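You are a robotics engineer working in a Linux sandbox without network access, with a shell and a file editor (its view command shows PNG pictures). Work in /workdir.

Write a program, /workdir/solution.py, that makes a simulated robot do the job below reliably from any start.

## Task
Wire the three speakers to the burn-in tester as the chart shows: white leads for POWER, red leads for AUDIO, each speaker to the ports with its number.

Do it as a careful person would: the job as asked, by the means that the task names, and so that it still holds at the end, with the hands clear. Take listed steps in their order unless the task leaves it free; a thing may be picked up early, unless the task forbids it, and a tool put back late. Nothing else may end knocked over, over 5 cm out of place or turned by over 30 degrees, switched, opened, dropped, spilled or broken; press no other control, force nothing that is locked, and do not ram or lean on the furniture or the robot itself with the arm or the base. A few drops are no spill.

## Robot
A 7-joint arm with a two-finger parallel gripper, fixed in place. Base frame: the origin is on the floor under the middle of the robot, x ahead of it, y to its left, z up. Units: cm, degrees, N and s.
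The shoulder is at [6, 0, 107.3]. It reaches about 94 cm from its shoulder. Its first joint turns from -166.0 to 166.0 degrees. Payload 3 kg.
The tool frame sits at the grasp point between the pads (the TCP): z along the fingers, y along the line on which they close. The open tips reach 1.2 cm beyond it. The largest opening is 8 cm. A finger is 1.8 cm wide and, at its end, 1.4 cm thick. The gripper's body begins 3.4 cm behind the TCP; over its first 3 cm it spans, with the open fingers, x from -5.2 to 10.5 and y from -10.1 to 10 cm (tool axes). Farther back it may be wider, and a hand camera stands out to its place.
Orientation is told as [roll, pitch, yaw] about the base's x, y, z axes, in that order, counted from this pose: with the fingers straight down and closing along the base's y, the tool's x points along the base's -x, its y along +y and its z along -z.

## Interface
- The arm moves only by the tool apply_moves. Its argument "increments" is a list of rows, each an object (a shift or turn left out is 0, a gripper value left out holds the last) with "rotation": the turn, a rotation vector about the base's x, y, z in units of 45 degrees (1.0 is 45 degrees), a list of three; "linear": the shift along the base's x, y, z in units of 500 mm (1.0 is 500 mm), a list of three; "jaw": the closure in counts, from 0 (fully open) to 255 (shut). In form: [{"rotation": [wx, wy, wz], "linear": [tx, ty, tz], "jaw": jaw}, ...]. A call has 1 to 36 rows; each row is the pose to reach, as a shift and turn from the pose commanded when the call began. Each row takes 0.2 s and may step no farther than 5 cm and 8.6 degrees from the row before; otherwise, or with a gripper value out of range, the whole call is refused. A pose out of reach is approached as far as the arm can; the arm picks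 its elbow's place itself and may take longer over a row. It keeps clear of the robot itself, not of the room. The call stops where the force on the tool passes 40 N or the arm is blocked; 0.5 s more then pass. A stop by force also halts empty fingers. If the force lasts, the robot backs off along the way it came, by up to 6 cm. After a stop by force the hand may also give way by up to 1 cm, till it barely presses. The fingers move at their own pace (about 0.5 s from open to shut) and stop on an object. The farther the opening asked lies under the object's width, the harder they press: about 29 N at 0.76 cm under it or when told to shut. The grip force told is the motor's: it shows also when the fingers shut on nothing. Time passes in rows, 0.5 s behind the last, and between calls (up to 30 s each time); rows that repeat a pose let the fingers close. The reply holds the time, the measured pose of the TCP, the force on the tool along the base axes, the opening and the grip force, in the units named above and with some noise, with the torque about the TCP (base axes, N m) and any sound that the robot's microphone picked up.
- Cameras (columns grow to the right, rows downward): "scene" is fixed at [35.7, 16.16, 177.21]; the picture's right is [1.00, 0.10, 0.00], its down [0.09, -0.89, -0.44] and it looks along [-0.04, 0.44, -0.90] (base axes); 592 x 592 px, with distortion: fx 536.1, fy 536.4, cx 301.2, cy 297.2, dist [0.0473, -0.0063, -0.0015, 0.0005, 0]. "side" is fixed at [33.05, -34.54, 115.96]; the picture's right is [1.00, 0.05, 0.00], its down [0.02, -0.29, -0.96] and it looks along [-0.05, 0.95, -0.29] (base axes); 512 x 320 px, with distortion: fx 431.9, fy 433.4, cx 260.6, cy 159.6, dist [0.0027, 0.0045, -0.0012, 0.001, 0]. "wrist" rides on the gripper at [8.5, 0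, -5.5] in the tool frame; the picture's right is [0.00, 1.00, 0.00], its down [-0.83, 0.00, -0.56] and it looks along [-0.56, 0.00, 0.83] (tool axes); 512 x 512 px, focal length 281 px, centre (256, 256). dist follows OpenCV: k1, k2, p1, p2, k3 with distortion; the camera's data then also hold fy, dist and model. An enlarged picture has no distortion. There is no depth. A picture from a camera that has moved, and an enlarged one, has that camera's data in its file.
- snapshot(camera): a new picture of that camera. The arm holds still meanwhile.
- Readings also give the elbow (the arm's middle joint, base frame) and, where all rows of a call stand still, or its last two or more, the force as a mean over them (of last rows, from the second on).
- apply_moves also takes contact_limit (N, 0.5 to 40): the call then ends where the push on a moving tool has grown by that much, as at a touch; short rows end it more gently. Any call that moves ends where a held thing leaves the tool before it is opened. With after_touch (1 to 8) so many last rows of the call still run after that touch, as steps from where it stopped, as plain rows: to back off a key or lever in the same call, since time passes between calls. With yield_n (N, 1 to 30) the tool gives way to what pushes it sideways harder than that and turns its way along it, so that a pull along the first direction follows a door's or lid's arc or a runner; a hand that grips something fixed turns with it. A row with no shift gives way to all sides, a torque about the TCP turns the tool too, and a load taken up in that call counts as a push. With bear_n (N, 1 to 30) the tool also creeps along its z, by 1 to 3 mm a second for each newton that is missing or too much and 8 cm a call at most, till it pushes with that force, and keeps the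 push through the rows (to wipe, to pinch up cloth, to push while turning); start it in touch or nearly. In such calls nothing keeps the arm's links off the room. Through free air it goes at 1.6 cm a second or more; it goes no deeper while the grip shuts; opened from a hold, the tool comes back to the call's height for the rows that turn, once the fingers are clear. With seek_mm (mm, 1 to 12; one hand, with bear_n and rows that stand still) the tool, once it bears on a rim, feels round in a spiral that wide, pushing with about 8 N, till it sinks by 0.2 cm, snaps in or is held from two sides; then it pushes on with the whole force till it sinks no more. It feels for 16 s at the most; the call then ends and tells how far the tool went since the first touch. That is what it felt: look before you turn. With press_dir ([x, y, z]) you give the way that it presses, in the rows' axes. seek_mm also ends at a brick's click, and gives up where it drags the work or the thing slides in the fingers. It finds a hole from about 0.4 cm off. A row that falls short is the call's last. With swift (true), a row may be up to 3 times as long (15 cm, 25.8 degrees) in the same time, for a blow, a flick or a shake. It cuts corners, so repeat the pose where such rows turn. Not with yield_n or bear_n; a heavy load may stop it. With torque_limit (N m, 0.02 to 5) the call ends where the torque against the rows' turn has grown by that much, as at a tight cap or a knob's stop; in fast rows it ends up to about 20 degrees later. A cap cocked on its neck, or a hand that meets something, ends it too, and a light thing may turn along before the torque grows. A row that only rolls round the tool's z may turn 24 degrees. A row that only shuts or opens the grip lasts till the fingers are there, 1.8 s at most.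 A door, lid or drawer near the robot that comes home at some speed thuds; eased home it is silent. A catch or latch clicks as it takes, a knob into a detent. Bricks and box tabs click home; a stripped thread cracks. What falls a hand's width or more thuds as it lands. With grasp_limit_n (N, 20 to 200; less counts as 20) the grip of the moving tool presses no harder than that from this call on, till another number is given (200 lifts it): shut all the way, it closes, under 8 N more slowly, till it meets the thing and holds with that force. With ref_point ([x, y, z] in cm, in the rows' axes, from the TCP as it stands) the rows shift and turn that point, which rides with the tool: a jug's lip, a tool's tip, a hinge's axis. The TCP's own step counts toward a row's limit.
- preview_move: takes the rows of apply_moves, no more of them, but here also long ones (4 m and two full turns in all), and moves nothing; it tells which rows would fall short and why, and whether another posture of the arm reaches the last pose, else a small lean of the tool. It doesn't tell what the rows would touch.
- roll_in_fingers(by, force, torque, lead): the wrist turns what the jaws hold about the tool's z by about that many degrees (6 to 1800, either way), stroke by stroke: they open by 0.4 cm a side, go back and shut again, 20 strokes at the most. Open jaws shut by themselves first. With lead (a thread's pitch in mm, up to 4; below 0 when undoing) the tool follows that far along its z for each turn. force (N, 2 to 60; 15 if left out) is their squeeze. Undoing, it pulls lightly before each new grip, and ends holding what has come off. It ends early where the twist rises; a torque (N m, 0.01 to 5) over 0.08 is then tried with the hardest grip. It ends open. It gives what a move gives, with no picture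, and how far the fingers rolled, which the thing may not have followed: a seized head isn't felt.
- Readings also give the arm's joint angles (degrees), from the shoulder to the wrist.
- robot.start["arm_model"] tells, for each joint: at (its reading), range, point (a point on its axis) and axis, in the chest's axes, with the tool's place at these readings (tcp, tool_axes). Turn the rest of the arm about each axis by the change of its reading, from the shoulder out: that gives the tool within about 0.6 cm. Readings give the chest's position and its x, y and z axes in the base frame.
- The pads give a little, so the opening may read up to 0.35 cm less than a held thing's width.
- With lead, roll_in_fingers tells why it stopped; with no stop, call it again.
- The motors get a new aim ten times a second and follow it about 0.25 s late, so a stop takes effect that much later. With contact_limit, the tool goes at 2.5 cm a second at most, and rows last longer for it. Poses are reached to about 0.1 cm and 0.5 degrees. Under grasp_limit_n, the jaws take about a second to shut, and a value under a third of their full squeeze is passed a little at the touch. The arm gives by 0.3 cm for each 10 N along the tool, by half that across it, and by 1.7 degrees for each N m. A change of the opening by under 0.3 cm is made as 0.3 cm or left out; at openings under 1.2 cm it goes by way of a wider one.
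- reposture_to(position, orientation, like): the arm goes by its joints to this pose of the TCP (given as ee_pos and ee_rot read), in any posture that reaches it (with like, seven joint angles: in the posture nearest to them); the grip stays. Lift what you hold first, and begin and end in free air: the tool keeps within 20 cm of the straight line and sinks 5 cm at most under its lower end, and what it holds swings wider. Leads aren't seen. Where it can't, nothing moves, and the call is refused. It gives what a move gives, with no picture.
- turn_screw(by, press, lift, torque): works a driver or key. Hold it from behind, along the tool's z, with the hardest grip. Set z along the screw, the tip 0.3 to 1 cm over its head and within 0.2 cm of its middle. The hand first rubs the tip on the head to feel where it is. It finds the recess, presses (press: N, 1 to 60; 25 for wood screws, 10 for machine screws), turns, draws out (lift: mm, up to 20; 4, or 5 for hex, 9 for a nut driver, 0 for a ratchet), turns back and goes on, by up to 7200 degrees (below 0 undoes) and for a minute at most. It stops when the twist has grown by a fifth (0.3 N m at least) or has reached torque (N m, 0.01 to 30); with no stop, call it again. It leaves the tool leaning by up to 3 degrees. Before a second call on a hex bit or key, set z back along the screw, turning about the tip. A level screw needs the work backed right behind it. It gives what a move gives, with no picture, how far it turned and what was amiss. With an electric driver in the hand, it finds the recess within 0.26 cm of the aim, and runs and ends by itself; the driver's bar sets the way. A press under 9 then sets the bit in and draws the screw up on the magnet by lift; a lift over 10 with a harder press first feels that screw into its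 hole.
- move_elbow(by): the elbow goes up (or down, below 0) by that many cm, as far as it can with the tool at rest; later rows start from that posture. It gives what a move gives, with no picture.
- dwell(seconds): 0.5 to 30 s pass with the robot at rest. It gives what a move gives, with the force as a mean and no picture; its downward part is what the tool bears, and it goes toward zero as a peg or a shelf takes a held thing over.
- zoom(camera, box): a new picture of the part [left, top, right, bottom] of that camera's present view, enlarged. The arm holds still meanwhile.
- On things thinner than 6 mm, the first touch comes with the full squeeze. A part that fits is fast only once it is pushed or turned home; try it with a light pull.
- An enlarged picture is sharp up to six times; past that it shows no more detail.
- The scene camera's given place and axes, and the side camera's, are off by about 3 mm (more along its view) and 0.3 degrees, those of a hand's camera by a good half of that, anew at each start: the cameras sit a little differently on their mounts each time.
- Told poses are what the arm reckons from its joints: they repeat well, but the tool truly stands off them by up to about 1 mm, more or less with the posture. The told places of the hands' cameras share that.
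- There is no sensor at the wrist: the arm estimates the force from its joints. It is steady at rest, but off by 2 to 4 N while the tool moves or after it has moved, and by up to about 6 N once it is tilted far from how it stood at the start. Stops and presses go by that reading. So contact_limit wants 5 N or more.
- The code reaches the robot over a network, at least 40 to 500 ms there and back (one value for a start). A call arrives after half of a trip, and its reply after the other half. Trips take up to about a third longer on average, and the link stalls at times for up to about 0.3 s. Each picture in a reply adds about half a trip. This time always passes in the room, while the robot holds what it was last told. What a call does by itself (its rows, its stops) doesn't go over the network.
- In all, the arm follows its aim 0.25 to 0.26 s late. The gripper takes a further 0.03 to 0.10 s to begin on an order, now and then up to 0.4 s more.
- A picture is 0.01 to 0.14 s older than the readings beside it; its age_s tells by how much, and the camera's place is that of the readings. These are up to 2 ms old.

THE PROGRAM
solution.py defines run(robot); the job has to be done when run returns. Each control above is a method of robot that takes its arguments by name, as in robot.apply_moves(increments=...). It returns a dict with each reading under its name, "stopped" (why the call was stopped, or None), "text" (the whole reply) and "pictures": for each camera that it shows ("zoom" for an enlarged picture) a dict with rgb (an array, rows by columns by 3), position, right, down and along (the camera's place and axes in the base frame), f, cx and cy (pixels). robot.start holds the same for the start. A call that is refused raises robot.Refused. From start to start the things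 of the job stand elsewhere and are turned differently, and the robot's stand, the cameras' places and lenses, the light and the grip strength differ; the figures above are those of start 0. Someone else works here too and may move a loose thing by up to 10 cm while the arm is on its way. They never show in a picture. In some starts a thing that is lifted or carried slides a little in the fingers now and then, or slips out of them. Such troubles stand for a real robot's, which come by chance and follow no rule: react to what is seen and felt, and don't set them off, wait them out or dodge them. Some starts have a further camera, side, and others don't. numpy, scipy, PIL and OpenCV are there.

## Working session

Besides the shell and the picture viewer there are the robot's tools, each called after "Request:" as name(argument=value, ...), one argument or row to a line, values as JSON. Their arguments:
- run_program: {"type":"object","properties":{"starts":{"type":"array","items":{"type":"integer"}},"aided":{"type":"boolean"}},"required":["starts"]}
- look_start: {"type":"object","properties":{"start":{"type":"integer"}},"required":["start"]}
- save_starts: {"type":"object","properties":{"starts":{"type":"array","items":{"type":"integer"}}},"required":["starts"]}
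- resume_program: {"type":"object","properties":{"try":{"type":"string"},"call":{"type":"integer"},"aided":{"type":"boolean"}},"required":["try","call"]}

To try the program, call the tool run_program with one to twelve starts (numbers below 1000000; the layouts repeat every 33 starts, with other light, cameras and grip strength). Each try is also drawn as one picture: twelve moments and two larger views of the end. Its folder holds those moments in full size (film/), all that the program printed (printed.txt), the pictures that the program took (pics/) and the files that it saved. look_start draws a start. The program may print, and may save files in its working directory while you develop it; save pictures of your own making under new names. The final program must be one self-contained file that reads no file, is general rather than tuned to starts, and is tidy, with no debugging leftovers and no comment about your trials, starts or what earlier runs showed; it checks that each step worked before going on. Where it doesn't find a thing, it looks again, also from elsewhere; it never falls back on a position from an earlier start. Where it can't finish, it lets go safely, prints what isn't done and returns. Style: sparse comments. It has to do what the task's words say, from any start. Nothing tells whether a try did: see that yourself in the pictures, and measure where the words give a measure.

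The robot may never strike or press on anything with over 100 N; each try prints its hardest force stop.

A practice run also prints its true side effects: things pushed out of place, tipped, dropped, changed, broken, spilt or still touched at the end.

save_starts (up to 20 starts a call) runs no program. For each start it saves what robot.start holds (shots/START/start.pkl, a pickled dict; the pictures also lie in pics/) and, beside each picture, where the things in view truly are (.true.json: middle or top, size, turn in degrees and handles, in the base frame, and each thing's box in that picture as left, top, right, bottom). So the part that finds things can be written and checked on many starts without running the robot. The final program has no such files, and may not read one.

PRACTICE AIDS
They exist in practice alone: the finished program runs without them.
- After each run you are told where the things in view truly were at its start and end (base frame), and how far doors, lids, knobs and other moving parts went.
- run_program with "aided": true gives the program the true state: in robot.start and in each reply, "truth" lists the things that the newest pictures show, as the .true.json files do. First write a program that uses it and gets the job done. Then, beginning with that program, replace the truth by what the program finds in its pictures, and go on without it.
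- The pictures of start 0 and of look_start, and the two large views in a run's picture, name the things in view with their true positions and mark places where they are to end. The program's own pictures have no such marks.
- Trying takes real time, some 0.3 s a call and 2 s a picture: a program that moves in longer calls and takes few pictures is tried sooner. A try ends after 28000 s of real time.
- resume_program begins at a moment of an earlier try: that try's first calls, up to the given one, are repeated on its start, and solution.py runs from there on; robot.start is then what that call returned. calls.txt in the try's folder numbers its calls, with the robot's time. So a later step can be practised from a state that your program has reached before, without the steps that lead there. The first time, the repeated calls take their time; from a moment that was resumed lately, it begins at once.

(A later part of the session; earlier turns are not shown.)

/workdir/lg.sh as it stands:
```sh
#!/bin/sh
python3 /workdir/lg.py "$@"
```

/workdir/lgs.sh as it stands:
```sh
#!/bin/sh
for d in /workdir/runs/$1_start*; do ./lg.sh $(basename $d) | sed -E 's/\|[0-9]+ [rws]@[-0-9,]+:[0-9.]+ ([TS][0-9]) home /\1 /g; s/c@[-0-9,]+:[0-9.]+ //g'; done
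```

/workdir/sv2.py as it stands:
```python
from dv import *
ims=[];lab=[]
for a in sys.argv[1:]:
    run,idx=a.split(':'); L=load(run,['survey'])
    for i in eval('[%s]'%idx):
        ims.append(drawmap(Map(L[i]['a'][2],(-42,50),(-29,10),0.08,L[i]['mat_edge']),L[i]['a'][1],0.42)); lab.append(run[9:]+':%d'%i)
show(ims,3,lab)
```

Request:
run_program(
  starts=[249,251,253,254,255,257,258,262,263,273,277,279],
)

```text
start 249: the program ran to its end; ended at 889 s after 535 calls; force stops 0; side effects: none; picture: runs/052_start249/film.png
truly, at the start (base frame, cm): white power lead middle [18.1, 41.6, 74.2]; wide white plug middle [3.0, 42.8, 74.4], turned 86.0 degrees; slim white plug middle [33.0, 40.5, 74.4], turned -94.0 degrees; red audio lead middle [57.8, 41.8, 74.2]; red plug middle [42.4, 42.1, 74.5], turned 89.0 degrees; red plug middle [73.2, 41.4, 74.5], turned -91.0 degrees; white power lead middle [15.9, 47.3, 74.2]; wide white plug middle [0.7, 47.0, 74.4], turned 91.0 degrees; slim white plug middle [30.9, 47.6, 74.4], turned -89.0 degrees; red audio lead middle [42.9, 54.1, 74.2]; red plug middle [27.6, 52.6, 74.5], turned 96.0 degrees; red plug middle [58.2, 55.6, 74.5], turned -84.0 degrees; white power lead middle [21.1, 56.2, 74.2]; wide white plug middle [6.3, 53.1, 74.4], turned 102.0 degrees; slim white plug middle [35.8, 59.3, 74.4], turned -78.0 degrees; red audio lead middle [43.2, 62.1, 74.2]
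truly, at the end (base frame, cm): white power lead middle [32.1, 55.4, 79.2]; wide white plug middle [27.6, 63.1, 77.0], turned 1.0 degrees; slim white plug middle [34.2, 63.0, 83.8], turned 1.0 degrees; red audio lead middle [49.4, 54.9, 80.0]; red plug middle [49.1, 63.4, 77.0], turned 0.0 degrees; red plug middle [49.1, 63.4, 83.8], turned 0.0 degrees; white power lead middle [23.0, 55.0, 79.3]; wide white plug middle [23.0, 63.1, 77.0], turned 1.0 degrees; slim white plug middle [22.9, 63.0, 83.9], turned 0.0 degrees; red audio lead middle [39.5, 55.5, 79.8]; red plug middle [44.5, 63.4, 77.0], turned -1.0 degrees; red plug middle [37.9, 63.4, 83.8], turned 0.0 degrees; white power lead middle [40.3, 56.8, 78.2]; wide white plug middle [32.2, 63.1, 77.0], turned 0.0 degrees; slim white plug middle [45.3, 63.0, 83.8], turned 0.0 degrees; red audio lead middle [31.1, 57.2, 78.9]
DONE 12

start 251: the program ran to its end; ended at 737 s after 506 calls; force stops 0; side effects: none; picture: runs/052_start251/film.png
truly, at the start (base frame, cm): white power lead middle [5.6, 51.6, 74.2]; wide white plug middle [-5.2, 62.2, 74.4], turned 45.0 degrees; slim white plug middle [16.3, 41.0, 74.4], turned -135.0 degrees; red audio lead middle [37.6, 28.8, 74.2]; red plug middle [24.5, 36.9, 74.5], turned 58.0 degrees; red plug middle [50.7, 20.6, 74.5], turned -122.0 degrees; white power lead middle [22.8, 60.7, 74.4]; wide white plug middle [13.8, 72.9, 74.7], turned 38.0 degrees; slim white plug middle [31.6, 48.6, 74.4], turned -144.0 degrees; red audio lead middle [35.1, 53.4, 74.4]; red plug middle [25.0, 65.1, 74.5], turned 41.0 degrees; red plug middle [46.3, 42.9, 74.5], turned -132.0 degrees; white power lead middle [17.4, 67.3, 74.2]; wide white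 plug middle [9.9, 80.5, 74.4], turned 30.0 degrees; slim white plug middle [24.9, 54.3, 74.4], turned -148.0 degrees; red audio lead middle [34.6, 41.4, 74.2]
truly, at the end (base frame, cm): white power lead middle [23.2, 55.2, 79.6]; wide white plug middle [25.2, 64.1, 77.0], turned -44.0 degrees; slim white plug middle [29.8, 59.4, 83.8], turned -46.0 degrees; red audio lead middle [28.2, 50.5, 79.8]; red plug middle [37.4, 52.3, 77.0], turned -45.0 degrees; red plug middle [32.7, 56.9, 83.8], turned -45.0 degrees; white power lead middle [16.1, 61.8, 79.0]; wide white plug middle [22.0, 67.3, 77.0], turned -44.0 degrees; slim white plug middle [21.9, 67.3, 83.8], turned -45.0 degrees; red audio lead middle [34.7, 43.0, 79.9]; red plug middle [40.6, 49.0, 77.0], turned -45.0 degrees; red plug middle [40.7, 49.0, 83.8], turned -45.0 degrees; white power lead middle [29.9, 50.5, 78.7]; wide white plug middle [28.5, 60.8, 77.0], turned -45.0 degrees; slim white plug middle [37.7, 51.4, 83.8], turned -45.0 degrees; red audio lead middle [23.6, 56.0, 78.5]
DONE 12

start 253: the program ran to its end; ended at 883 s after 513 calls; force stops 0; side effects: none; picture: runs/052_start253/film.png
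truly, at the start (base frame, cm): white power lead middle [24.1, 56.5, 74.2]; wide white plug middle [13.9, 67.6, 74.4], turned 42.0 degrees; slim white plug middle [34.2, 45.4, 74.4], turned -138.0 degrees; red audio lead middle [62.0, 33.7, 74.5]; red plug middle [60.0, 48.9, 74.5], turned -179.0 degrees; red plug middle [67.1, 19.3, 74.5], turned 28.0 degrees; white power lead middle [29.0, 66.8, 74.4]; wide white plug middle [23.3, 80.7, 74.4], turned 24.0 degrees; slim white plug middle [35.1, 53.1, 74.4], turned -152.0 degrees; red audio lead middle [50.7, 38.2, 74.3]; red plug middle [41.3, 50.4, 74.5], turned 35.0 degrees; red plug middle [60.5, 26.3, 74.5], turned -140.0 degrees; white power lead middle [28.9, 67.5, 74.2]; wide white plug middle [18.3, 78.2, 74.4], turned 35.0 degrees; slim white plug middle [39.3, 56.8, 74.4], turned -148.0 degrees; red audio lead middle [54.1, 53.2, 74.7]
truly, at the end (base frame, cm): white power lead middle [42.0, 58.8, 78.8]; wide white plug middle [42.9, 67.6, 77.0], turned -44.0 degrees; slim white plug middle [47.5, 62.9, 83.8], turned -46.0 degrees; red audio lead middle [41.2, 60.8, 78.9]; red plug middle [42.5, 68.4, 83.8], turned -45.0 degrees; red plug middle [51.8, 59.0, 77.0], turned -45.0 degrees; white power lead middle [33.8, 65.2, 79.2]; wide white plug middle [39.6, 70.9, 77.0], turned -45.0 degrees; slim white plug middle [39.5, 70.8, 83.8], turned -45.0 degrees; red audio lead middle [45.9, 54.1, 80.0]; red plug middle [55.1, 55.8, 77.0], turned -45.0 degrees; red plug middle [50.4, 60.5, 83.8], turned -45.0 degrees; white power lead middle [45.9, 54.5, 78.9]; wide white plug middle [46.1, 64.4, 77.0], turned -44.0 degrees; slim white plug middle [55.4, 54.9, 83.9], turned -45.0 degrees; red audio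 lead middle [52.6, 46.6, 79.3]
DONE 12

start 254: the program ran to its end; ended at 951 s after 613 calls; force stops 0; side effects: none; picture: runs/052_start254/film.png
truly, at the start (base frame, cm): white power lead middle [10.4, 54.8, 74.2]; wide white plug middle [0.3, 66.1, 74.4], turned 42.0 degrees; slim white plug middle [20.5, 43.6, 74.4], turned -138.0 degrees; red audio lead middle [52.7, 32.5, 74.2]; red plug middle [46.3, 46.5, 74.5], turned 24.0 degrees; red plug middle [59.1, 18.5, 74.5], turned -155.0 degrees; white power lead middle [14.6, 59.0, 74.2]; wide white plug middle [3.9, 69.7, 74.4], turned 45.0 degrees; slim white plug middle [25.2, 48.3, 74.4], turned -135.0 degrees; red audio lead middle [40.0, 44.4, 74.2]; red plug middle [29.5, 55.7, 74.5], turned 43.0 degrees; red plug middle [50.5, 33.2, 74.5], turned -137.0 degrees; white power lead middle [29.1, 64.9, 74.2]; wide white plug middle [17.9, 75.0, 74.4], turned 48.0 degrees; slim white plug middle [40.3, 54.8, 74.4], turned -132.0 degrees; red audio lead middle [39.7, 33.4, 74.2]
truly, at the end (base frame, cm): white power lead middle [30.3, 55.2, 79.6]; wide white plug middle [32.3, 64.0, 77.0], turned -43.0 degrees; slim white plug middle [36.8, 59.3, 83.8], turned -46.0 degrees; red audio lead middle [30.7, 55.7, 78.7]; red plug middle [41.2, 55.5, 77.0], turned -46.0 degrees; red plug middle [31.9, 64.8, 83.8], turned -45.0 degrees; white power lead middle [36.9, 50.5, 78.7]; wide white plug middle [35.5, 60.8, 77.0], turned -45.0 degrees; slim white plug middle [44.8, 51.4, 83.8], turned -45.0 degrees; red audio lead middle [35.7, 49.4, 79.8]; red plug middle [39.8, 56.9, 83.8], turned -46.0 degrees; red plug middle [44.5, 52.3, 77.0], turned -46.0 degrees; white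 power lead middle [23.3, 61.7, 79.0]; wide white plug middle [29.0, 67.4, 77.0], turned -45.0 degrees; slim white plug middle [28.9, 67.3, 83.8], turned -45.0 degrees; red audio lead middle [42.0, 42.8, 79.3]
DONE 12

start 255: the program ran to its end; ended at 764 s after 564 calls; force stops 0; side effects: none; picture: runs/052_start255/film.png
truly, at the start (base frame, cm): white power lead middle [55.1, 13.6, 74.2]; wide white plug middle [53.8, 28.7, 74.4], turned 5.0 degrees; slim white plug middle [56.2, -1.4, 74.4], turned -175.0 degrees; red audio lead middle [59.4, 0.0, 74.2]; red plug middle [57.4, 15.3, 74.5], turned 7.0 degrees; red plug middle [61.4, -15.3, 74.5], turned -173.0 degrees; white power lead middle [51.7, 26.8, 74.2]; wide white plug middle [52.2, 42.0, 74.4], turned -2.0 degrees; slim white plug middle [51.1, 11.8, 74.4], turned 178.0 degrees; red audio lead middle [48.8, -8.2, 74.2]; red plug middle [45.8, 6.9, 74.5], turned 11.0 degrees; red plug middle [51.7, -23.3, 74.5], turned -169.0 degrees; white power lead middle [66.0, 23.4, 74.2]; wide white plug middle [66.7, 38.5, 74.4], turned -3.0 degrees; slim white plug middle [65.3, 8.4, 74.4], turned 177.0 degrees; red audio lead middle [65.8, 0.6, 74.2]
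truly, at the end (base frame, cm): white power lead middle [62.0, 4.3, 78.7]; wide white plug middle [68.1, 12.9, 77.0], turned -89.0 degrees; slim white plug middle [68.0, -0.3, 83.8], turned -90.0 degrees; red audio lead middle [61.3, 13.0, 78.3]; red plug middle [68.4, 18.3, 83.8], turned -90.0 degrees; red plug middle [68.4, 5.1, 77.0], turned -90.0 degrees; white power lead middle [60.0, 22.1, 79.3]; wide white plug middle [68.1, 22.1, 77.0], turned -90.0 degrees; slim white plug middle [68.0, 22.1, 83.8], turned -90.0 degrees; red audio lead middle [59.9, -4.5, 79.7]; red plug middle [68.4, -4.1, 77.0], turned -90.0 degrees; red plug middle [68.4, -4.1, 83.8], turned -90.0 degrees; white power lead middle [60.4, 12.8, 79.4]; wide white plug middle [68.1, 17.5, 77.0], turned -89.0 degrees; slim white plug middle [68.0, 10.9, 83.8], turned -90.0 degrees; red audio lead middle [60.4, 5.3, 79.5]
DONE 12

start 257: the program ran to its end; ended at 678 s after 509 calls; force stops 0; side effects: none; picture: runs/052_start257/film.png
truly, at the start (base frame, cm): white power lead middle [47.9, 42.7, 74.2]; wide white plug middle [47.9, 57.8, 74.4], turned 0.0 degrees; slim white plug middle [47.9, 27.6, 74.4], turned 180.0 degrees; red audio lead middle [52.3, -1.7, 74.2]; red plug middle [49.9, 13.5, 74.5], turned 9.0 degrees; red plug middle [54.5, -16.9, 74.5], turned -171.0 degrees; white power lead middle [52.0, 41.4, 74.2]; wide white plug middle [52.0, 56.5, 74.4], turned 0.0 degrees; slim white plug middle [52.0, 26.4, 74.4], turned 180.0 degrees; red audio lead middle [64.0, 19.3, 74.3]; red plug middle [60.2, 34.2, 74.5], turned 17.0 degrees; red plug middle [66.6, 4.2, 74.5], turned -172.0 degrees; white power lead middle [57.3, 44.9, 74.2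]; wide white plug middle [57.5, 60.0, 74.4], turned -1.0 degrees; slim white plug middle [57.0, 29.9, 74.4], turned 179.0 degrees; red audio lead middle [60.2, 6.8, 74.2]
truly, at the end (base frame, cm): white power lead middle [60.4, 27.8, 79.1]; wide white plug middle [68.1, 32.5, 77.0], turned -89.0 degrees; slim white plug middle [68.0, 25.9, 83.8], turned -90.0 degrees; red audio lead middle [60.6, 20.6, 80.1]; red plug middle [68.4, 15.5, 77.0], turned -90.0 degrees; red plug middle [68.4, 22.1, 83.8], turned -90.0 degrees; white power lead middle [60.0, 37.1, 79.1]; wide white plug middle [68.1, 37.1, 77.0], turned -89.0 degrees; slim white plug middle [68.0, 37.1, 83.8], turned -90.0 degrees; red audio lead middle [60.0, 10.3, 79.6]; red plug middle [68.4, 10.9, 77.0], turned -90.0 degrees; red plug middle [68.4, 10.9, 83.8], turned -90.0 degrees; white power lead middle [62.0, 19.5, 78.3]; wide white plug middle [68.1, 27.9, 77.0], turned -89.0 degrees; slim white plug middle [68.0, 14.7, 83.8], turned -90.0 degrees; red audio lead middle [62.9, 29.1, 79.1]
DONE 12

start 258: the program ran to its end; ended at 609 s after 478 calls; force stops 0; side effects: none; picture: runs/052_start258/film.png
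truly, at the start (base frame, cm): white power lead middle [65.5, 33.0, 74.2]; wide white plug middle [63.4, 48.0, 74.4], turned 8.0 degrees; slim white plug middle [67.6, 18.1, 74.4], turned -172.0 degrees; red audio lead middle [54.6, 5.7, 74.2]; red plug middle [54.5, 21.1, 74.5], turned 1.0 degrees; red plug middle [54.8, -9.7, 74.5], turned -179.0 degrees; white power lead middle [50.9, 32.9, 74.2]; wide white plug middle [50.6, 48.1, 74.4], turned 1.0 degrees; slim white plug middle [51.1, 17.9, 74.4], turned -179.0 degrees; red audio lead middle [58.2, 6.6, 74.2]; red plug middle [57.6, 21.9, 74.5], turned 2.0 degrees; red plug middle [58.7, -8.8, 74.5], turned -178.0 degrees; white power lead middle [66.4, 44.5, 74.2]; wide white plug middle [66.0, 59.6, 74.4], turned 2.0 degrees; slim white plug middle [66.8, 29.4, 74.4], turned -178.0 degrees; red audio lead middle [62.5, 9.9, 74.2]
truly, at the end (base frame, cm): white power lead middle [65.1, 37.2, 79.1]; wide white plug middle [73.1, 37.1, 77.0], turned -90.0 degrees; slim white plug middle [73.0, 37.1, 83.8], turned -90.0 degrees; red audio lead middle [65.6, 20.6, 80.0]; red plug middle [73.4, 15.5, 77.0], turned -90.0 degrees; red plug middle [73.4, 22.1, 83.8], turned -90.0 degrees; white power lead middle [65.4, 28.1, 79.2]; wide white plug middle [73.1, 32.5, 77.0], turned -89.0 degrees; slim white plug middle [73.0, 25.9, 83.8], turned -90.0 degrees; red audio lead middle [64.9, 10.5, 79.8]; red plug middle [73.4, 10.9, 77.0], turned -90.0 degrees; red plug middle [73.4, 10.9, 83.8], turned -90.0 degrees; white power lead middle [66.8, 19.7, 78.4]; wide white plug middle [73.1, 27.9, 77.0], turned -90.0 degrees; slim white plug middle [73.0, 14.7, 83.8], turned -90.0 degrees; red audio lead middle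 [67.1, 28.9, 78.9]
DONE 12

start 262: the program ran to its end; ended at 784 s after 528 calls; force stops 0; side effects: none; picture: runs/052_start262/film.png
truly, at the start (base frame, cm): white power lead middle [40.8, 48.5, 74.2]; wide white plug middle [40.4, 63.7, 74.4], turned 1.0 degrees; slim white plug middle [41.1, 33.5, 74.4], turned -179.0 degrees; red audio lead middle [48.3, 1.7, 74.2]; red plug middle [46.0, 17.0, 74.5], turned 8.0 degrees; red plug middle [50.5, -13.5, 74.5], turned -172.0 degrees; white power lead middle [45.8, 47.7, 74.2]; wide white plug middle [45.9, 62.8, 74.4], turned 0.0 degrees; slim white plug middle [45.7, 32.7, 74.4], turned 180.0 degrees; red audio lead middle [53.0, 18.0, 74.2]; red plug middle [55.6, 33.2, 74.5], turned -10.0 degrees; red plug middle [50.4, 2.9, 74.5], turned 170.0 degrees; white power lead middle [60.3, 38.0, 74.2]; wide white plug middle [64.2, 52.6, 74.4], turned -15.0 degrees; slim white plug middle [56.5, 23.5, 74.4], turned 165.0 degrees; red audio lead middle [64.9, 2.9, 74.2]
truly, at the end (base frame, cm): white power lead middle [57.3, 24.2, 78.8]; wide white plug middle [63.1, 32.9, 77.0], turned -89.0 degrees; slim white plug middle [63.0, 19.7, 83.8], turned -90.0 degrees; red audio lead middle [55.6, 25.7, 79.8]; red plug middle [63.4, 20.5, 77.0], turned -90.0 degrees; red plug middle [63.4, 27.1, 83.8], turned -90.0 degrees; white power lead middle [55.4, 32.9, 79.1]; wide white plug middle [63.1, 37.5, 76.9], turned -89.0 degrees; slim white plug middle [63.0, 31.0, 83.8], turned -90.0 degrees; red audio lead middle [57.2, 33.7, 78.6]; red plug middle [63.4, 25.1, 77.0], turned -89.0 degrees; red plug middle [63.4, 38.3, 83.8], turned -91.0 degrees; white power lead middle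 [55.1, 42.2, 78.8]; wide white plug middle [63.1, 42.1, 76.9], turned -89.0 degrees; slim white plug middle [63.0, 42.2, 83.8], turned -90.0 degrees; red audio lead middle [55.3, 14.6, 79.4]
DONE 12

start 263: the program ran to its end; ended at 677 s after 484 calls; force stops 0; side effects: none; picture: runs/052_start263/film.png
truly, at the start (base frame, cm): white power lead middle [36.5, 46.0, 74.2]; wide white plug middle [35.7, 61.1, 74.4], turned 3.0 degrees; slim white plug middle [37.2, 31.0, 74.4], turned -177.0 degrees; red audio lead middle [39.8, 6.3, 74.2]; red plug middle [38.4, 21.6, 74.5], turned 5.0 degrees; red plug middle [41.1, -9.1, 74.5], turned -175.0 degrees; white power lead middle [41.4, 47.3, 74.2]; wide white plug middle [41.9, 62.4, 74.4], turned -2.0 degrees; slim white plug middle [40.8, 32.2, 74.4], turned 178.0 degrees; red audio lead middle [43.4, 15.4, 74.2]; red plug middle [44.0, 30.7, 74.5], turned -2.0 degrees; red plug middle [42.7, 0.0, 74.5], turned 178.0 degrees; white power lead middle [53.5, 48.6, 74.2]; wide white plug middle [59.3, 62.6, 74.4], turned -23.0 degrees; slim white plug middle [47.7, 34.8, 74.4], turned 157.0 degrees; red audio lead middle [49.1, 8.0, 74.2]
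truly, at the end (base frame, cm): white power lead middle [50.4, 32.7, 79.6]; wide white plug middle [58.1, 37.5, 77.0], turned -89.0 degrees; slim white plug middle [58.0, 30.9, 83.8], turned -90.0 degrees; red audio lead middle [50.6, 25.8, 79.8]; red plug middle [58.4, 20.5, 77.0], turned -90.0 degrees; red plug middle [58.4, 27.1, 83.8], turned -90.0 degrees; white power lead middle [50.0, 42.1, 79.2]; wide white plug middle [58.1, 42.1, 77.0], turned -90.0 degrees; slim white plug middle [58.0, 42.1, 83.8], turned -90.0 degrees; red audio lead middle [51.3, 33.0, 78.5]; red plug middle [58.4, 25.1, 77.0], turned -91.0 degrees; red plug middle [58.4, 38.3, 83.8], turned -90.0 degrees; white power lead middle [51.8, 24.6, 78.7]; wide white plug middle [58.1, 32.9, 77.0], turned -89.0 degrees; slim white plug middle [58.0, 19.7, 83.8], turned -90.0 degrees; red audio lead middle [50.0, 15.4, 79.3]
DONE 12

start 273: the program ran to its end; ended at 750 s after 552 calls; force stops 0; side effects: none; picture: runs/052_start273/film.png
truly, at the start (base frame, cm): white power lead middle [8.9, 58.6, 74.2]; wide white plug middle [-0.9, 70.1, 74.4], turned 40.0 degrees; slim white plug middle [18.5, 47.1, 74.4], turned -140.0 degrees; red audio lead middle [42.8, 35.1, 74.3]; red plug middle [29.2, 42.2, 74.5], turned 64.0 degrees; red plug middle [55.9, 26.9, 74.5], turned -124.0 degrees; white power lead middle [6.7, 66.4, 74.2]; wide white plug middle [-3.3, 77.8, 74.4], turned 41.0 degrees; slim white plug middle [16.6, 55.1, 74.4], turned -139.0 degrees; red audio lead middle [38.0, 55.4, 74.2]; red plug middle [27.1, 66.4, 74.5], turned 45.0 degrees; red plug middle [48.8, 44.4, 74.5], turned -135.0 degrees; white power lead middle [20.7, 70.0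, 74.2]; wide white plug middle [11.9, 82.3, 74.4], turned 35.0 degrees; slim white plug middle [29.4, 57.7, 74.4], turned -145.0 degrees; red audio lead middle [37.2, 40.5, 74.8]
truly, at the end (base frame, cm): white power lead middle [23.2, 62.3, 79.6]; wide white plug middle [25.2, 71.2, 77.0], turned -45.0 degrees; slim white plug middle [29.8, 66.4, 83.8], turned -45.0 degrees; red audio lead middle [23.5, 63.2, 78.5]; red plug middle [34.1, 62.6, 77.0], turned -46.0 degrees; red plug middle [24.8, 71.9, 83.8], turned -45.0 degrees; white power lead middle [16.1, 68.7, 79.3]; wide white plug middle [21.9, 74.4, 77.0], turned -45.0 degrees; slim white plug middle [21.8, 74.3, 83.9], turned -45.0 degrees; red audio lead middle [34.8, 50.0, 79.3]; red plug middle [40.6, 56.1, 83.8], turned -45.0 degrees; red plug middle [40.6, 56.1, 77.0], turned -45.0 degrees; white power lead middle [28.9, 57.4, 79.0]; wide white plug middle [28.5, 67.9, 77.0], turned -44.0 degrees; slim white plug middle [37.7, 58.5, 83.8], turned -45.0 degrees; red audio lead middle [29.1, 56.3, 80.5]
DONE 12

start 277: the program ran to its end; ended at 628 s after 479 calls; force stops 0; side effects: none; picture: runs/052_start277/film.png
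truly, at the start (base frame, cm): white power lead middle [1.9, 48.6, 74.2]; wide white plug middle [-8.9, 59.1, 74.4], turned 46.0 degrees; slim white plug middle [12.7, 38.0, 74.4], turned -134.0 degrees; red audio lead middle [39.3, 29.2, 74.3]; red plug middle [30.5, 41.8, 74.5], turned 28.0 degrees; red plug middle [49.0, 17.3, 74.5], turned -144.0 degrees; white power lead middle [4.0, 55.5, 74.2]; wide white plug middle [-6.8, 66.1, 74.4], turned 45.0 degrees; slim white plug middle [14.6, 44.8, 74.4], turned -135.0 degrees; red audio lead middle [25.0, 32.1, 74.2]; red plug middle [13.4, 42.2, 74.5], turned 49.0 degrees; red plug middle [36.6, 22.0, 74.5], turned -131.0 degrees; white power lead middle [11.7, 63.7, 74.2]; wide white plug middle [4.7, 77.1, 74.4], turned 27.0 degrees; slim white plug middle [18.5, 50.3, 74.4], turned -153.0 degrees; red audio lead middle [32.2, 41.0, 74.6]
truly, at the end (base frame, cm): white power lead middle [26.8, 47.0, 78.6]; wide white plug middle [24.9, 57.3, 77.0], turned -44.0 degrees; slim white plug middle [34.2, 47.9, 83.8], turned -45.0 degrees; red audio lead middle [31.8, 39.0, 79.4]; red plug middle [37.1, 45.5, 83.8], turned 135.0 degrees; red plug middle [37.1, 45.5, 77.0], turned 135.0 degrees; white power lead middle [12.6, 58.1, 79.4]; wide white plug middle [18.4, 63.8, 77.0], turned -45.0 degrees; slim white plug middle [18.3, 63.7, 83.9], turned -45.0 degrees; red audio lead middle [24.7, 46.8, 79.7]; red plug middle [33.9, 48.7, 77.0], turned -45.0 degrees; red plug middle [29.2, 53.4, 83.8], turned -45.0 degrees; white power lead middle [19.5, 51.8, 79.6]; wide white plug middle [21.7, 60.6, 77.0], turned -45.0 degrees; slim white plug middle [26.2, 55.8, 83.8], turned -45.0 degrees; red audio lead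 middle [20.1, 52.9, 78.3]
DONE 12

start 279: the program ran to its end; ended at 1087 s after 776 calls; force stops 0; side effects: none; picture: runs/052_start279/film.png
truly, at the start (base frame, cm): white power lead middle [2.0, 57.7, 74.2]; wide white plug middle [-9.7, 67.3, 74.4], turned 51.0 degrees; slim white plug middle [13.6, 48.1, 74.4], turned -129.0 degrees; red audio lead middle [30.8, 47.3, 74.2]; red plug middle [19.9, 58.2, 74.5], turned 45.0 degrees; red plug middle [41.6, 36.4, 74.5], turned -135.0 degrees; white power lead middle [6.5, 60.0, 74.2]; wide white plug middle [-3.9, 71.0, 74.4], turned 44.0 degrees; slim white plug middle [16.9, 49.1, 74.4], turned -136.0 degrees; red audio lead middle [34.8, 31.2, 74.2]; red plug middle [25.3, 43.3, 74.5], turned 38.0 degrees; red plug middle [44.3, 19.1, 74.5], turned -142.0 degrees; white power lead middle [10.4, 65.8, 74.2]; wide white plug middle [1.0, 77.6, 74.4], turned 38.0 degrees; slim white plug middle [19.7, 54.0, 74.4], turned -142.0 degrees; red audio lead middle [38.3, 51.3, 74.2]
truly, at the end (base frame, cm): white power lead middle [29.8, 50.7, 78.8]; wide white plug middle [28.5, 60.8, 77.0], turned -44.0 degrees; slim white plug middle [37.8, 51.3, 83.8], turned -41.0 degrees; red audio lead middle [28.2, 50.7, 79.3]; red plug middle [37.4, 52.3, 77.0], turned -48.0 degrees; red plug middle [32.7, 56.9, 83.8], turned 134.0 degrees; white power lead middle [16.2, 61.6, 79.2]; wide white plug middle [21.9, 67.3, 77.0], turned -44.0 degrees; slim white plug middle [21.8, 67.3, 83.8], turned -45.0 degrees; red audio lead middle [23.5, 56.6, 78.2]; red plug middle [34.1, 55.5, 77.0], turned -46.0 degrees; red plug middle [24.8, 64.8, 83.8], turned -45.0 degrees; white power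 lead middle [23.3, 55.2, 79.3]; wide white plug middle [25.2, 64.1, 77.0], turned -44.0 degrees; slim white plug middle [29.8, 59.4, 83.8], turned -45.0 degrees; red audio lead middle [35.5, 45.4, 80.3]
DONE 12
```

```bash
cd /workdir && ./lgs.sh 052 | cut -c1-1100; grep -h shades runs/052_*/log.txt
```

```text
052_start249 |0 rake !arm did not get |1 SH(c10 l0>2,-17/105) T5 T0 |4 r@-7,-12:0.85 regrip T4 home T1 T2 T3 S3 S4 S0 S1 |12 s@-20,-21:1.16 retry retry S2 home S5 
052_start251 |0 SH(c3 l0>28,-13/-90) |1 SH(c10 l0>-20,-19/90) T0 T5 T1 T4 T2 T3 S0 S1 S2 S5 S3 S4 
052_start253 |0 SH(c11 l4>2,-19/90) T5 T4 T3 T0 T1 |6 SH(c9 l4>-5,-17/90) T2 S3 S4 S5 S0 |12 SH(c11 l0>-27,-11/68) S1 S2 
052_start254 |0 SH(c2 l0>5,-17/90) T0 T1 |3 r@5,-22:0.85 regrip T5 part way put back !plug did not snap T5 |5 !fingers came down on T2 |7 SH(c5 l4>30,-19/-90) T4 |9 SH(c6 l5>15,-19/90) T3 S1 S2 S0 S3 |15 SH(c9 l0>29,-20/-96) S5 S4 
052_start255 |0 SH(c2 l0>30,-11/-75) |1 SH(c4 l0>8,-19/105) T5 T0 T1 T4 |6 SH(c8 l0>10,-19/-90) |7 r@9,-19:0.90 retry T3 home |8 SH(c7 l0>-27,-12/40) |9 SH(c16 l12>-5,-19/105) T2 S2 S0 S1 S5 S4 S3 
052_start257 |0 SH(c4 l0>5,-15/90) T5 T4 T0 T1 T2 |6 SH(c15 l4>0,-19/105) T3 S4 S3 S1 |11 s@-21,-22:1.16 retry retry S2 home S0 S5 
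052_start258 T5 T4 |2 SH(c1 l0>-18,-19/90) T0 T1 T3 T2 S3 S5 S4 S0 S1 S2 
052_start262 |0 SH(c2 l0>-15,-15/90) T0 T1 T2 |4 SH(c9 l5>2,-17/105) T5 T4 T3 |8 SH(c4 l0>-17,-22/82) S2 S3 S4 S1 |13 SH(c1 l4>29,-11/-54) S5 S0 
052_start263 T0 T1 |2 SH(c6 l0>30,-9/-90) T5 T4 T2 T3 S2 S0 S1 S5 S3 S4 
052_start273 |0 SH(c4 l0>30,-9/-75) T5 |2 SH(c9 l7>2,-19/105) T0 T1 |5 SH(c1 l0>-5,-19/105) |6 w@-4,-19:1.52 retry retry T2 home T4 |8 SH(c8 l0>2,-19/105) T3 S4 S0 S1 S2 S5 S3 
052_start277 T0 T1 T2 |3 SH(c7 l4>18,-15/90) T5 T4 T3 S2 S0 S1 S3 S5 |12 !arm did not get S4 
052_start279 |0 SH(c8 l4>30,-13/-90) T5 T0 |3 SH(c3 l0>30,-11/-90) |4 SH(c7 l0>-10,-17/105) T4 T1 T2 T3 |9 s@-20,-23:1.14 retry regrip S2 lost !plug did not snap S0 |11 s@-27,-18:1.14 retry retry regrip S1 home S3 |13 SH(c10 l0>27,-12/-40) !fingers came down on |14 SH(c15 l0>27,-12/-40) !fingers came down on |15 SH(c20 l0>27,-12/-40) !fingers came down on |16 SH(c25 l0>27,-12/-40) !fingers came down on |17 SH(c27 l0>27,-12/-40) |18 SH(c5 l0>29,-13/-82) |19 SH(c7 l0>11,-17/-68) !plug does not lie |20 SH(c13 l4>7,-19/-40) |21 s@2,-25:0.73 !plug does not lie |22 SH(c18 l4>9,-17/-54) S2 |24 SH(c4 l0>-3,-20/96) S5 S4 
403 t884 shades [0.8  0.78 0.86 1.07 1.1  1.03]
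386 t733 shades [1.17 1.   1.01 1.02 1.16 1.02]
368 t877 shades [0.82 0.76 0.79 1.09 1.03 0.97]
449 t946 shades [1.04 0.81 0.78 1.12 1.11 0.96]
406 t762 shades [1.08 0.88 0.78 1.14 1.14 0.96]
375 t675 shades [1.11 0.98 0.82 1.16 1.14 1.01]
354 t607 shades [1.16 0.83 0.81 1.14 1.14 0.97]
388 t781 shades [0.81 0.77 1.09 0.92 1.08 0.9 ]
365 t674 shades [0.78 0.86 1.16 0.95 1.13 0.91]
407 t747 shades [2.93 0.82 0.82 1.6  0.92 0.9 ]
355 t626 shades [0.78 0.85 0.99 0.97 1.09 1.1 ]
523 t1085 shades [1.16 1.1  0.75 1.18 1.13 0.98]
```

```bash
cd /workdir && python3 sv2.py 052_start279:9,10,12,13,17,18,19,21,23,24,25 052_start249:0; awk '/ survey /{n++} n==10 || n==12' runs/052_start279/log.txt | cut -c1-120 | grep -v " job \| crossing "; grep -B3 trouble runs/052_start277/log.txt runs/052_start249/log.txt | cut -c1-260
```

```text
212 t453 survey s1@[-27. -18.]:30 s0@[-34. -14.]:30 s2@[-20. -23.]:30 r3@[ 21. -22.]:30 r4@[ 28. -18.]:13 r5@[ 29. -16.]
220 t460 close (array([-0.2 , -0.21]), 1)
221 t467 gripped slim [-19.63 -22.74   1.45] 1.14
222 t467 carry False False
223 t472 held slim speaker
224 t472 inhand slim -0.14 -0.41
225 t473 hole [0.02 0.   0.  ] 0.98
226 t476 push [-0.08  0.    0.03] [ 0.35  0.07 -0.2 ] 1.14 False None
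227 t477 push [-0.03  0.24 -0.01] [-0.14 -0.99 -0.2 ] 1.14 False None
228 t478 push [-0.01  0.38  0.01] [-0.56 -1.7  -0.2 ] 1.14 False None
229 t479 push [-0.05  0.5   0.03] [ 0.28 -1.13  0.1 ] 1.14 False None
230 t480 push [-0.06  0.66  0.03] [ 0.14 -1.41  0.8 ] 1.14 False None
231 t481 push [-0.05  0.72 -0.  ] [ 1.21 -4.17  1.4 ] 1.14 False None
232 t482 push [-0.06  0.72 -0.01] [ 2.84 -7.63  2.5 ] 1.14 False None
233 t483 push [-0.06  0.73 -0.  ] [  2.56 -13.29   3.8 ] 1.14 False None
234 t484 push [-0.06  0.73 -0.  ] [  2.28 -16.12   4.6 ] 1.14 False None
235 t485 retry
236 t488 push [-0.01 -0.04 -0.01] [ 0.28 -0.14  0.8 ] 1.14 False None
237 t489 push [ 0.02  0.12 -0.01] [0.42 0.57 1.6 ] 1.14 False None
238 t490 push [ 0.01  0.3  -0.  ] [1.06 0.92 1.  ] 1.14 False None
239 t491 push [-0.01  0.5  -0.08] [-1.7   2.97  1.1 ] 1.14 False None
240 t492 push [-0.02  0.58 -0.07] [-1.63  2.47  1.7 ] 1.14 False None
241 t492 push [ 0.02  0.74 -0.07] [-1.49  0.49  0.7 ] 1.14 False None
242 t493 push [-0.01  0.74 -0.08] [-0.35 -5.87  1.4 ] 1.14 False None
243 t494 push [ 0.    0.75 -0.08] [-0.06 -8.98  2.6 ] 1.14 False None
244 t495 push [ 0.    0.75 -0.07] [ -0.62 -14.36   4.  ] 1.14 False None
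245 t496 push [-0.01  0.75 -0.07] [  1.72 -17.11   3.3 ] 1.14 False None
246 t497 push [-0.01  0.75 -0.06] [  1.44 -22.34   4.5 ] 1.14 False None
247 t498 push [-0.01  0.75 -0.06] [  1.02 -24.75   3.2 ] 1.14 False None
248 t499 push [-0.01  0.77 -0.05] [  0.32 -29.98   2.2 ] 1.14 False None
249 t500 push [-0.01  0.77 -0.04] [  2.02 -33.94   3.1 ] 1.14 False None
250 t505 regrip 0.00
251 t505 pushed slim speaker 2 lost
252 t506 trouble the plug did not snap in None
281 t552 survey s1@[-27. -18.]:30 s2@[ 20. -11.]:30 r3@[ 21. -22.]:30 r5@[ 29. -16.]:13 r4@[ 28. -18.]:13
288 t558 close (array([-0.33, -0.14]), 1)
289 t565 gripped slim [-27.06 -18.26   1.43] 1.14
290 t565 carry False False
291 t569 held slim speaker
292 t569 inhand slim -0.12 None
293 t571 hole [ 0.04  0.   -0.02] 0.98
294 t574 push [ 0.04 -0.01  0.02] [ 0.28  0.71 -0.2 ] 1.14 False None
295 t575 push [-0.02  0.19  0.01] [ 0.5  -0.07 -0.6 ] 1.14 False None
296 t576 push [0.   0.3  0.02] [ 0.   -1.84 -0.4 ] 1.14 False None
297 t577 push [-0.01  0.44 -0.02] [1.13 0.57 0.7 ] 1.14 False None
298 t578 push [0.01 0.62 0.  ] [ 0.71 -0.42  0.7 ] 1.14 False None
299 t579 push [0.01 0.72 0.  ] [ 0.5  -2.62  0.  ] 1.14 False None
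300 t580 push [-0.01  0.72  0.  ] [ 1.99 -8.06  1.5 ] 1.14 False None
301 t581 push [-0.01  0.72  0.  ] [  2.   -13.57   2.6 ] 1.14 False None
302 t582 push [-0.01  0.72  0.  ] [  1.93 -16.61   3.1 ] 1.14 False None
303 t583 retry
304 t586 push [ 0.02 -0.08  0.02] [ 0.36 -1.48  0.3 ] 1.14 False None
305 t587 push [-0.01  0.16  0.01] [-0.07 -0.78  0.9 ] 1.14 False None
306 t588 push [0.02 0.27 0.01] [-0.64 -1.06  0.8 ] 1.14 False None
307 t589 push [0.03 0.4  0.02] [-0.35 -1.34  1.8 ] 1.14 False None
308 t590 push [ 0.04  0.6  -0.01] [-0.78 -1.91  1.6 ] 1.14 False None
309 t591 push [0.03 0.7  0.01] [-1.2  -3.18  1.  ] 1.14 False None
310 t592 push [0.02 0.71 0.02] [ 0.58 -9.33  2.2 ] 1.14 False None
311 t592 push [0.02 0.71 0.02] [  0.86 -11.88   2.8 ] 1.14 False None
312 t594 push [0.02 0.71 0.02] [  1.15 -17.39   3.8 ] 1.14 False None
313 t594 retry
314 t598 push [ 0.01 -0.05  0.01] [ 0.57  0.   -1.8 ] 1.14 False None
315 t598 push [-0.05  0.16  0.  ] [ 0.28  1.41 -2.5 ] 1.14 False None
316 t599 push [-0.05  0.25  0.01] [-0.21  0.92 -2.9 ] 1.14 False None
317 t600 push [-0.01  0.41  0.02] [-0.71  0.85 -2.6 ] 1.14 False None
318 t601 push [0.02 0.55 0.03] [-0.71 -0.14 -1.5 ] 1.14 False None
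319 t602 push [-0.03  0.72 -0.06] [-0.28 -0.57 -4.8 ] 1.14 False None
320 t603 push [-0.01  0.78 -0.06] [-0.63 -4.88 -3.5 ] 1.14 False None
321 t604 push [ 0.01  0.83 -0.07] [-0.42 -7.07 -4.1 ] 1.14 False None
322 t605 push [ 0.    0.88 -0.06] [  0.79 -11.24  -1.9 ] 1.14 False None
323 t606 push [ 0.    0.88 -0.06] [  0.94 -12.8   -1.8 ] 1.14 False None
324 t607 push [ 0.    1.08 -0.06] [ -0.05 -14.07  -0.1 ] 1.14 False None
325 t611 regrip 0.44
326 t612 push [0.01 1.08 0.02] [ 1.21 -3.32  0.7 ] 0.42 False None
327 t613 push [0.02 1.09 0.01] [ 0.72 -7.92  1.4 ] 0.42 False None
328 t614 push [-0.03  1.08 -0.06] [  1.36 -11.52   1.2 ] 0.42 False None
329 t615 push [-0.02  1.23 -0.01] [  0.16 -11.74  -0.7 ] 0.44 True None
330 t616 push [-0.    1.26 -0.01] [  0.87 -17.25   0.7 ] 0.42 False None
331 t617 push [ 0.    1.27 -0.01] [  0.66 -19.87   1.1 ] 0.42 False None
332 t618 push [ 0.    1.27 -0.01] [  0.31 -22.63   1.6 ] 0.42 False None
333 t619 pushed slim speaker 1 home
runs/052_start277/log.txt-316 t569 survey r4@[ 30. -15.]:30
runs/052_start277/log.txt-317 t569 job red [ 30.03 -15.44] -84 4 0.00 13.80 2.10 0
runs/052_start277/log.txt-318 t574 close (array([0.35, 0.  ]), 0)
runs/052_start277/log.txt:319 t575 trouble the arm did not get where it was sent None
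--
runs/052_start249/log.txt-11 t22 job red [ -8.15 -11.74] 94 5 0.00 1.40 3.00 0
runs/052_start249/log.txt-12 t22 job red [-7.96 -3.32] 92 5 0.00 inf 3.00 0
runs/052_start249/log.txt-13 t22 rake [-7.36 -3.29] 1.13
runs/052_start249/log.txt:14 t40 trouble the arm did not get where it was sent stopped in row 2: the force on the tool changed by as much as was asked; the commanded pose now lies on the row's line, as far along as the tool got
```

View /workdir/v/a.png

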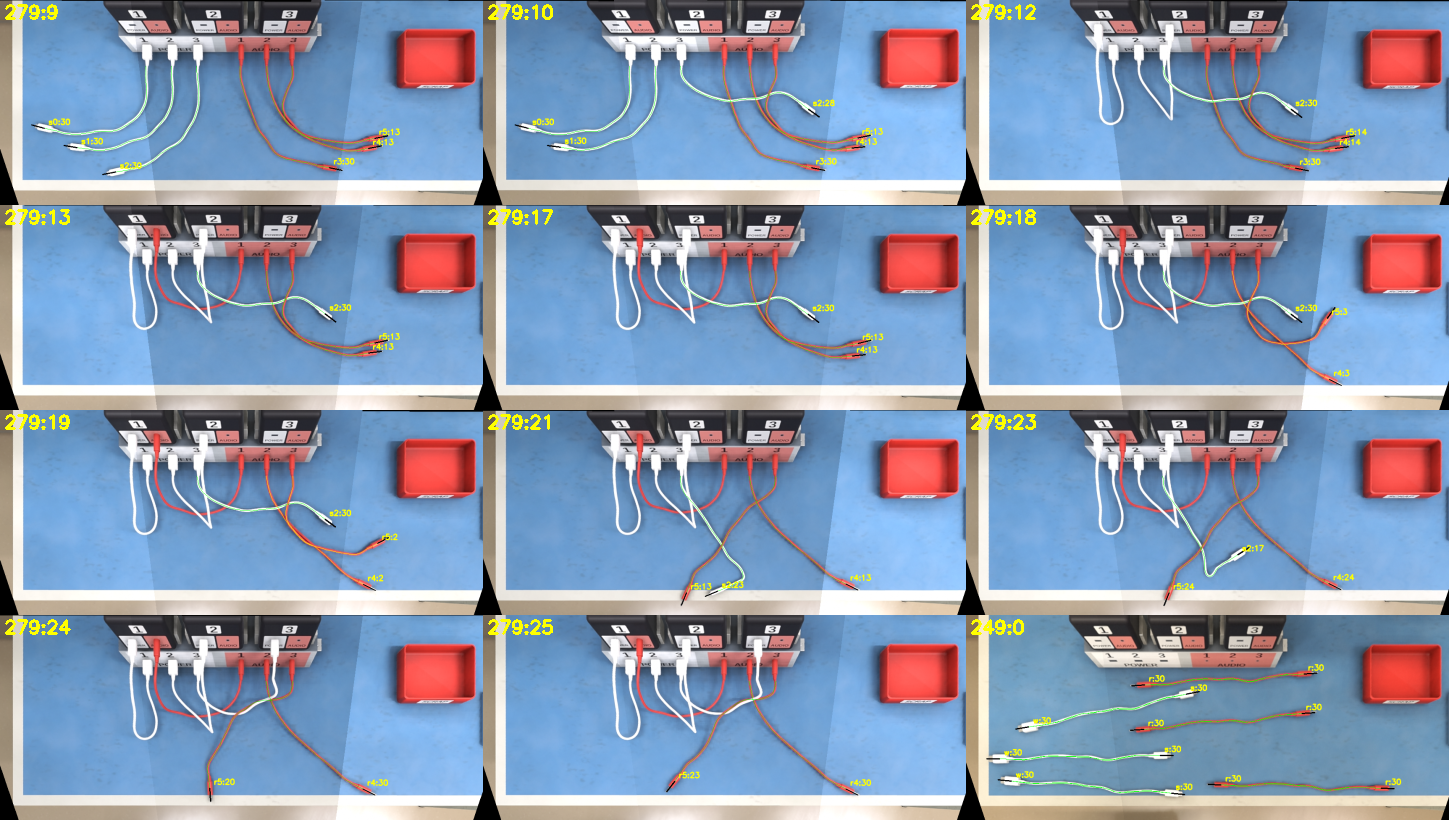

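```bash
cd /workdir && cat > t32.py <<'E'
import glob,re,numpy as np,collections
np.set_printoptions(precision=2,suppress=True,linewidth=200)
J=[]
for f in sorted(glob.glob('runs/0[3-5]*_start*/log.txt')):
    if f[5:8]<'033': continue
    cur=None
    for l in open(f):
        w=l.split()
        if len(w)<3: continue
        if w[2]=='held': cur=dict(run=f[5:17],n=w[0],kind=w[3],side=w[4],tries=[[]],ev=[],inhand=None)
        elif cur is None: continue
        elif w[2]=='inhand': cur['inhand']=w[4:]
        elif w[2]=='push':
            a,b=[np.array(x.split(),float) for x in re.findall(r'\[([^\]]*)\]',l)[:2]]; cur['tries'][-1].append((*a,*b,'True' in l))
        elif w[2] in('retry','regrip'): cur['ev'].append(w[2]); cur['tries'].append([])
        elif w[2]=='pushed': cur['ev'].append(' '.join(w[6:])); J.append(cur); cur=None
def feat(t):
    t=np.array(t); f=lambda m: t[m.argmax(),1] if m.any() else np.nan
    return f(t[:,4]<-2.5),f(t[:,4]<-15),f(t[:,6]>0),t[:,4].min()
for kind in('wide','slim','red'):
    S=[j for j in J if j['kind']==kind]; print(kind,collections.Counter(' '.join(j['ev']) for j in S))
    F=np.array([feat(j['tries'][0]) for j in S if j['ev']==['home']])
    for i,n in enumerate(('met','at15','snap')): print('  ',n,np.nanpercentile(F[:,i],[0,2,10,50,90,98,100]),np.isfinite(F[:,i]).sum())
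    d=F[:,1]-F[:,0]; print('   stalled at 15 N yet home:',[(round(a,2)) for a,x in zip(F[:,0],d) if x<0.09])
    for j in S:
        if j['ev']!=['home'] and '246' not in j['run'] and (kind!='wide' or 'retry' in j['ev']): print('    ',j['run'],j['n'],j['inhand'],' | '.join('%.2f %.2f %.2f'%feat(t)[:3]+' '+e for t,e in zip(j['tries'],j['ev']) if t),j['ev'][-1])
E
python3 t32.py | cut -c1-230
```

```text
wide Counter({'home': 167, 'retry home': 9, 'retry retry home': 1})
   met [0.01 0.06 0.18 0.31 0.48 0.58 0.64] 167
   at15 [0.24 0.39 0.51 0.76 1.08 1.16 1.22] 95
   snap [0.69 0.78 0.87 0.99 1.13 1.21 1.29] 167
   stalled at 15 N yet home: []
     033_start146 127 ['0.05', '0.07'] 0.24 0.25 nan retry | 0.38 nan 1.02 home home
     034_start167 56 ['0.25', '0.33'] 0.27 0.29 nan retry | 0.34 nan 1.13 home home
     034_start179 144 ['-0.19', '-0.18'] 0.31 0.33 nan retry | 0.42 0.74 1.21 home home
     044_start226 31 ['0.04', '0.15'] 0.12 0.18 nan retry | 0.29 0.63 0.90 home home
     044_start228 152 ['0.16', '0.24'] 0.14 0.14 nan retry | 0.40 nan 1.01 home home
     050_start231 180 ['0.21', '0.29'] 0.17 0.18 nan retry | 0.20 0.60 1.01 home home
     050_start231 211 ['0.10', '0.08'] 0.22 0.23 nan retry | 0.38 1.12 1.10 home home
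     050_start232 30 ['0.10', '0.21'] 0.33 0.32 nan retry | 0.43 0.81 1.16 home home
     050_start240 194 ['0.18', '0.05'] 0.34 0.39 nan retry | 0.17 1.02 0.92 home home
     052_start273 151 ['0.25', '0.36'] -0.03 -0.01 nan retry | -0.00 -0.00 nan retry | 0.26 nan 0.72 home home
slim Counter({'home': 163, 'retry retry home': 14, 'retry regrip lost': 1, 'retry retry regrip home': 1})
   met [-0.07  0.02  0.07  0.2   0.35  0.51  0.78] 163
   at15 [0.24 0.26 0.36 0.6  0.83 0.87 0.92] 97
   snap [0.47 0.54 0.63 0.73 0.88 1.03 1.25] 163
   stalled at 15 N yet home: []
     033_start132 213 ['-0.12', '-0.26'] 0.67 0.68 nan retry | 0.66 0.67 nan retry | 0.74 nan 1.20 home home
     033_start146 298 ['-0.03', 'None'] 0.23 0.24 nan retry | 0.25 0.26 nan retry | 0.22 0.50 0.79 home home
     033_start150 235 ['0.10', 'None'] 0.03 0.05 nan retry | 0.04 0.04 nan retry | 0.08 nan 0.59 home home
     034_start179 303 ['0.08', 'None'] 0.23 0.24 nan retry | 0.24 0.25 nan retry | 0.31 nan 0.89 home home
     034_start196 289 ['-0.03', 'None'] 0.21 0.22 nan retry | 0.19 0.20 nan retry | 0.26 nan 0.76 home home
     034_start196 365 ['-0.06', 'None'] 0.15 0.20 nan retry | 0.10 0.11 nan retry | 0.25 nan 0.63 home home
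     034_start197 219 ['0.07', 'None'] 0.04 0.09 nan retry | 0.01 0.01 nan retry | 0.06 nan 0.65 home home
     044_start206 258 ['-0.01', 'None'] 0.27 0.29 nan retry | 0.26 0.27 nan retry | 0.24 0.48 0.91 home home
     044_start217 230 ['0.07', 'None'] 0.19 0.19 nan retry | 0.16 0.16 nan retry | 0.19 nan 0.69 home home
     044_start219 257 ['-0.08', 'None'] 0.59 0.60 nan retry | 0.59 0.59 nan retry | 0.60 nan 1.09 home home
     050_start232 250 ['-0.11', 'None'] 0.20 0.21 nan retry | 0.21 0.21 nan retry | 0.25 0.50 0.84 home home
     050_start248 333 ['-0.01', 'None'] 0.24 0.25 nan retry | 0.25 0.25 nan retry | 0.32 0.90 0.75 home home
     052_start249 334 ['0.04', 'None'] 0.13 0.15 nan retry | 0.07 0.08 nan retry | 0.04 0.33 0.73 home home
     052_start257 283 ['-0.11', 'None'] 0.50 0.51 nan retry | 0.50 0.51 nan retry | 0.52 nan 1.09 home home
     052_start279 223 ['-0.14', '-0.41'] 0.72 0.73 nan retry | 0.74 0.75 nan regrip lost
     052_start279 291 ['-0.12', 'None'] 0.72 0.72 nan retry | 0.70 0.71 nan retry | 0.78 nan nan regrip | 1.08 1.26 1.23 home home
red Counter({'home': 349, 'regrip home': 9, 'retry retry retry retry retry retry retry blocked': 4, 'retry regrip lost': 4, 'regrip lost': 1, 'regrip part way': 1, 'retry home': 1})
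   met [0.05 0.26 0.38 0.61 0.87 1.09 1.24] 349
   at15 [0.65 0.89 1.   1.21 1.61 1.73 1.79] 239
   snap [1.22 1.3  1.39 1.57 1.73 1.8  1.99] 349
   stalled at 15 N yet home: []
     033_start149 39 ['0.02', 'None'] 0.94 1.48 nan regrip | 0.91 nan 1.15 home home
     034_start176 162 ['0.14', 'None'] 0.57 0.93 nan regrip | 0.93 1.02 1.42 home home
     044_start204 50 ['0.10', 'None'] 0.69 1.00 nan regrip | 0.96 0.98 1.10 home home
     044_start217 190 ['-0.02', 'None'] 0.70 1.23 nan regrip | 1.10 1.11 1.53 home home
     050_start234 94 ['0.15', 'None'] 0.54 0.99 nan regrip | 1.07 1.08 1.52 home home
     050_start236 69 ['0.03', 'None'] 0.54 0.98 nan regrip | 1.08 1.09 1.34 home home
     050_start238 84 ['0.01', 'None'] 0.45 1.18 nan regrip | 1.02 1.03 1.37 home home
     052_start249 104 ['0.12', 'None'] 0.34 0.84 nan regrip | 1.02 1.03 1.50 home home
     052_start254 89 ['0.06', 'None'] 0.66 1.02 nan regrip | 1.01 0.99 nan part way part way
     052_start255 173 ['0.10', 'None'] 0.40 0.41 nan retry | 0.84 1.33 1.69 home home
```

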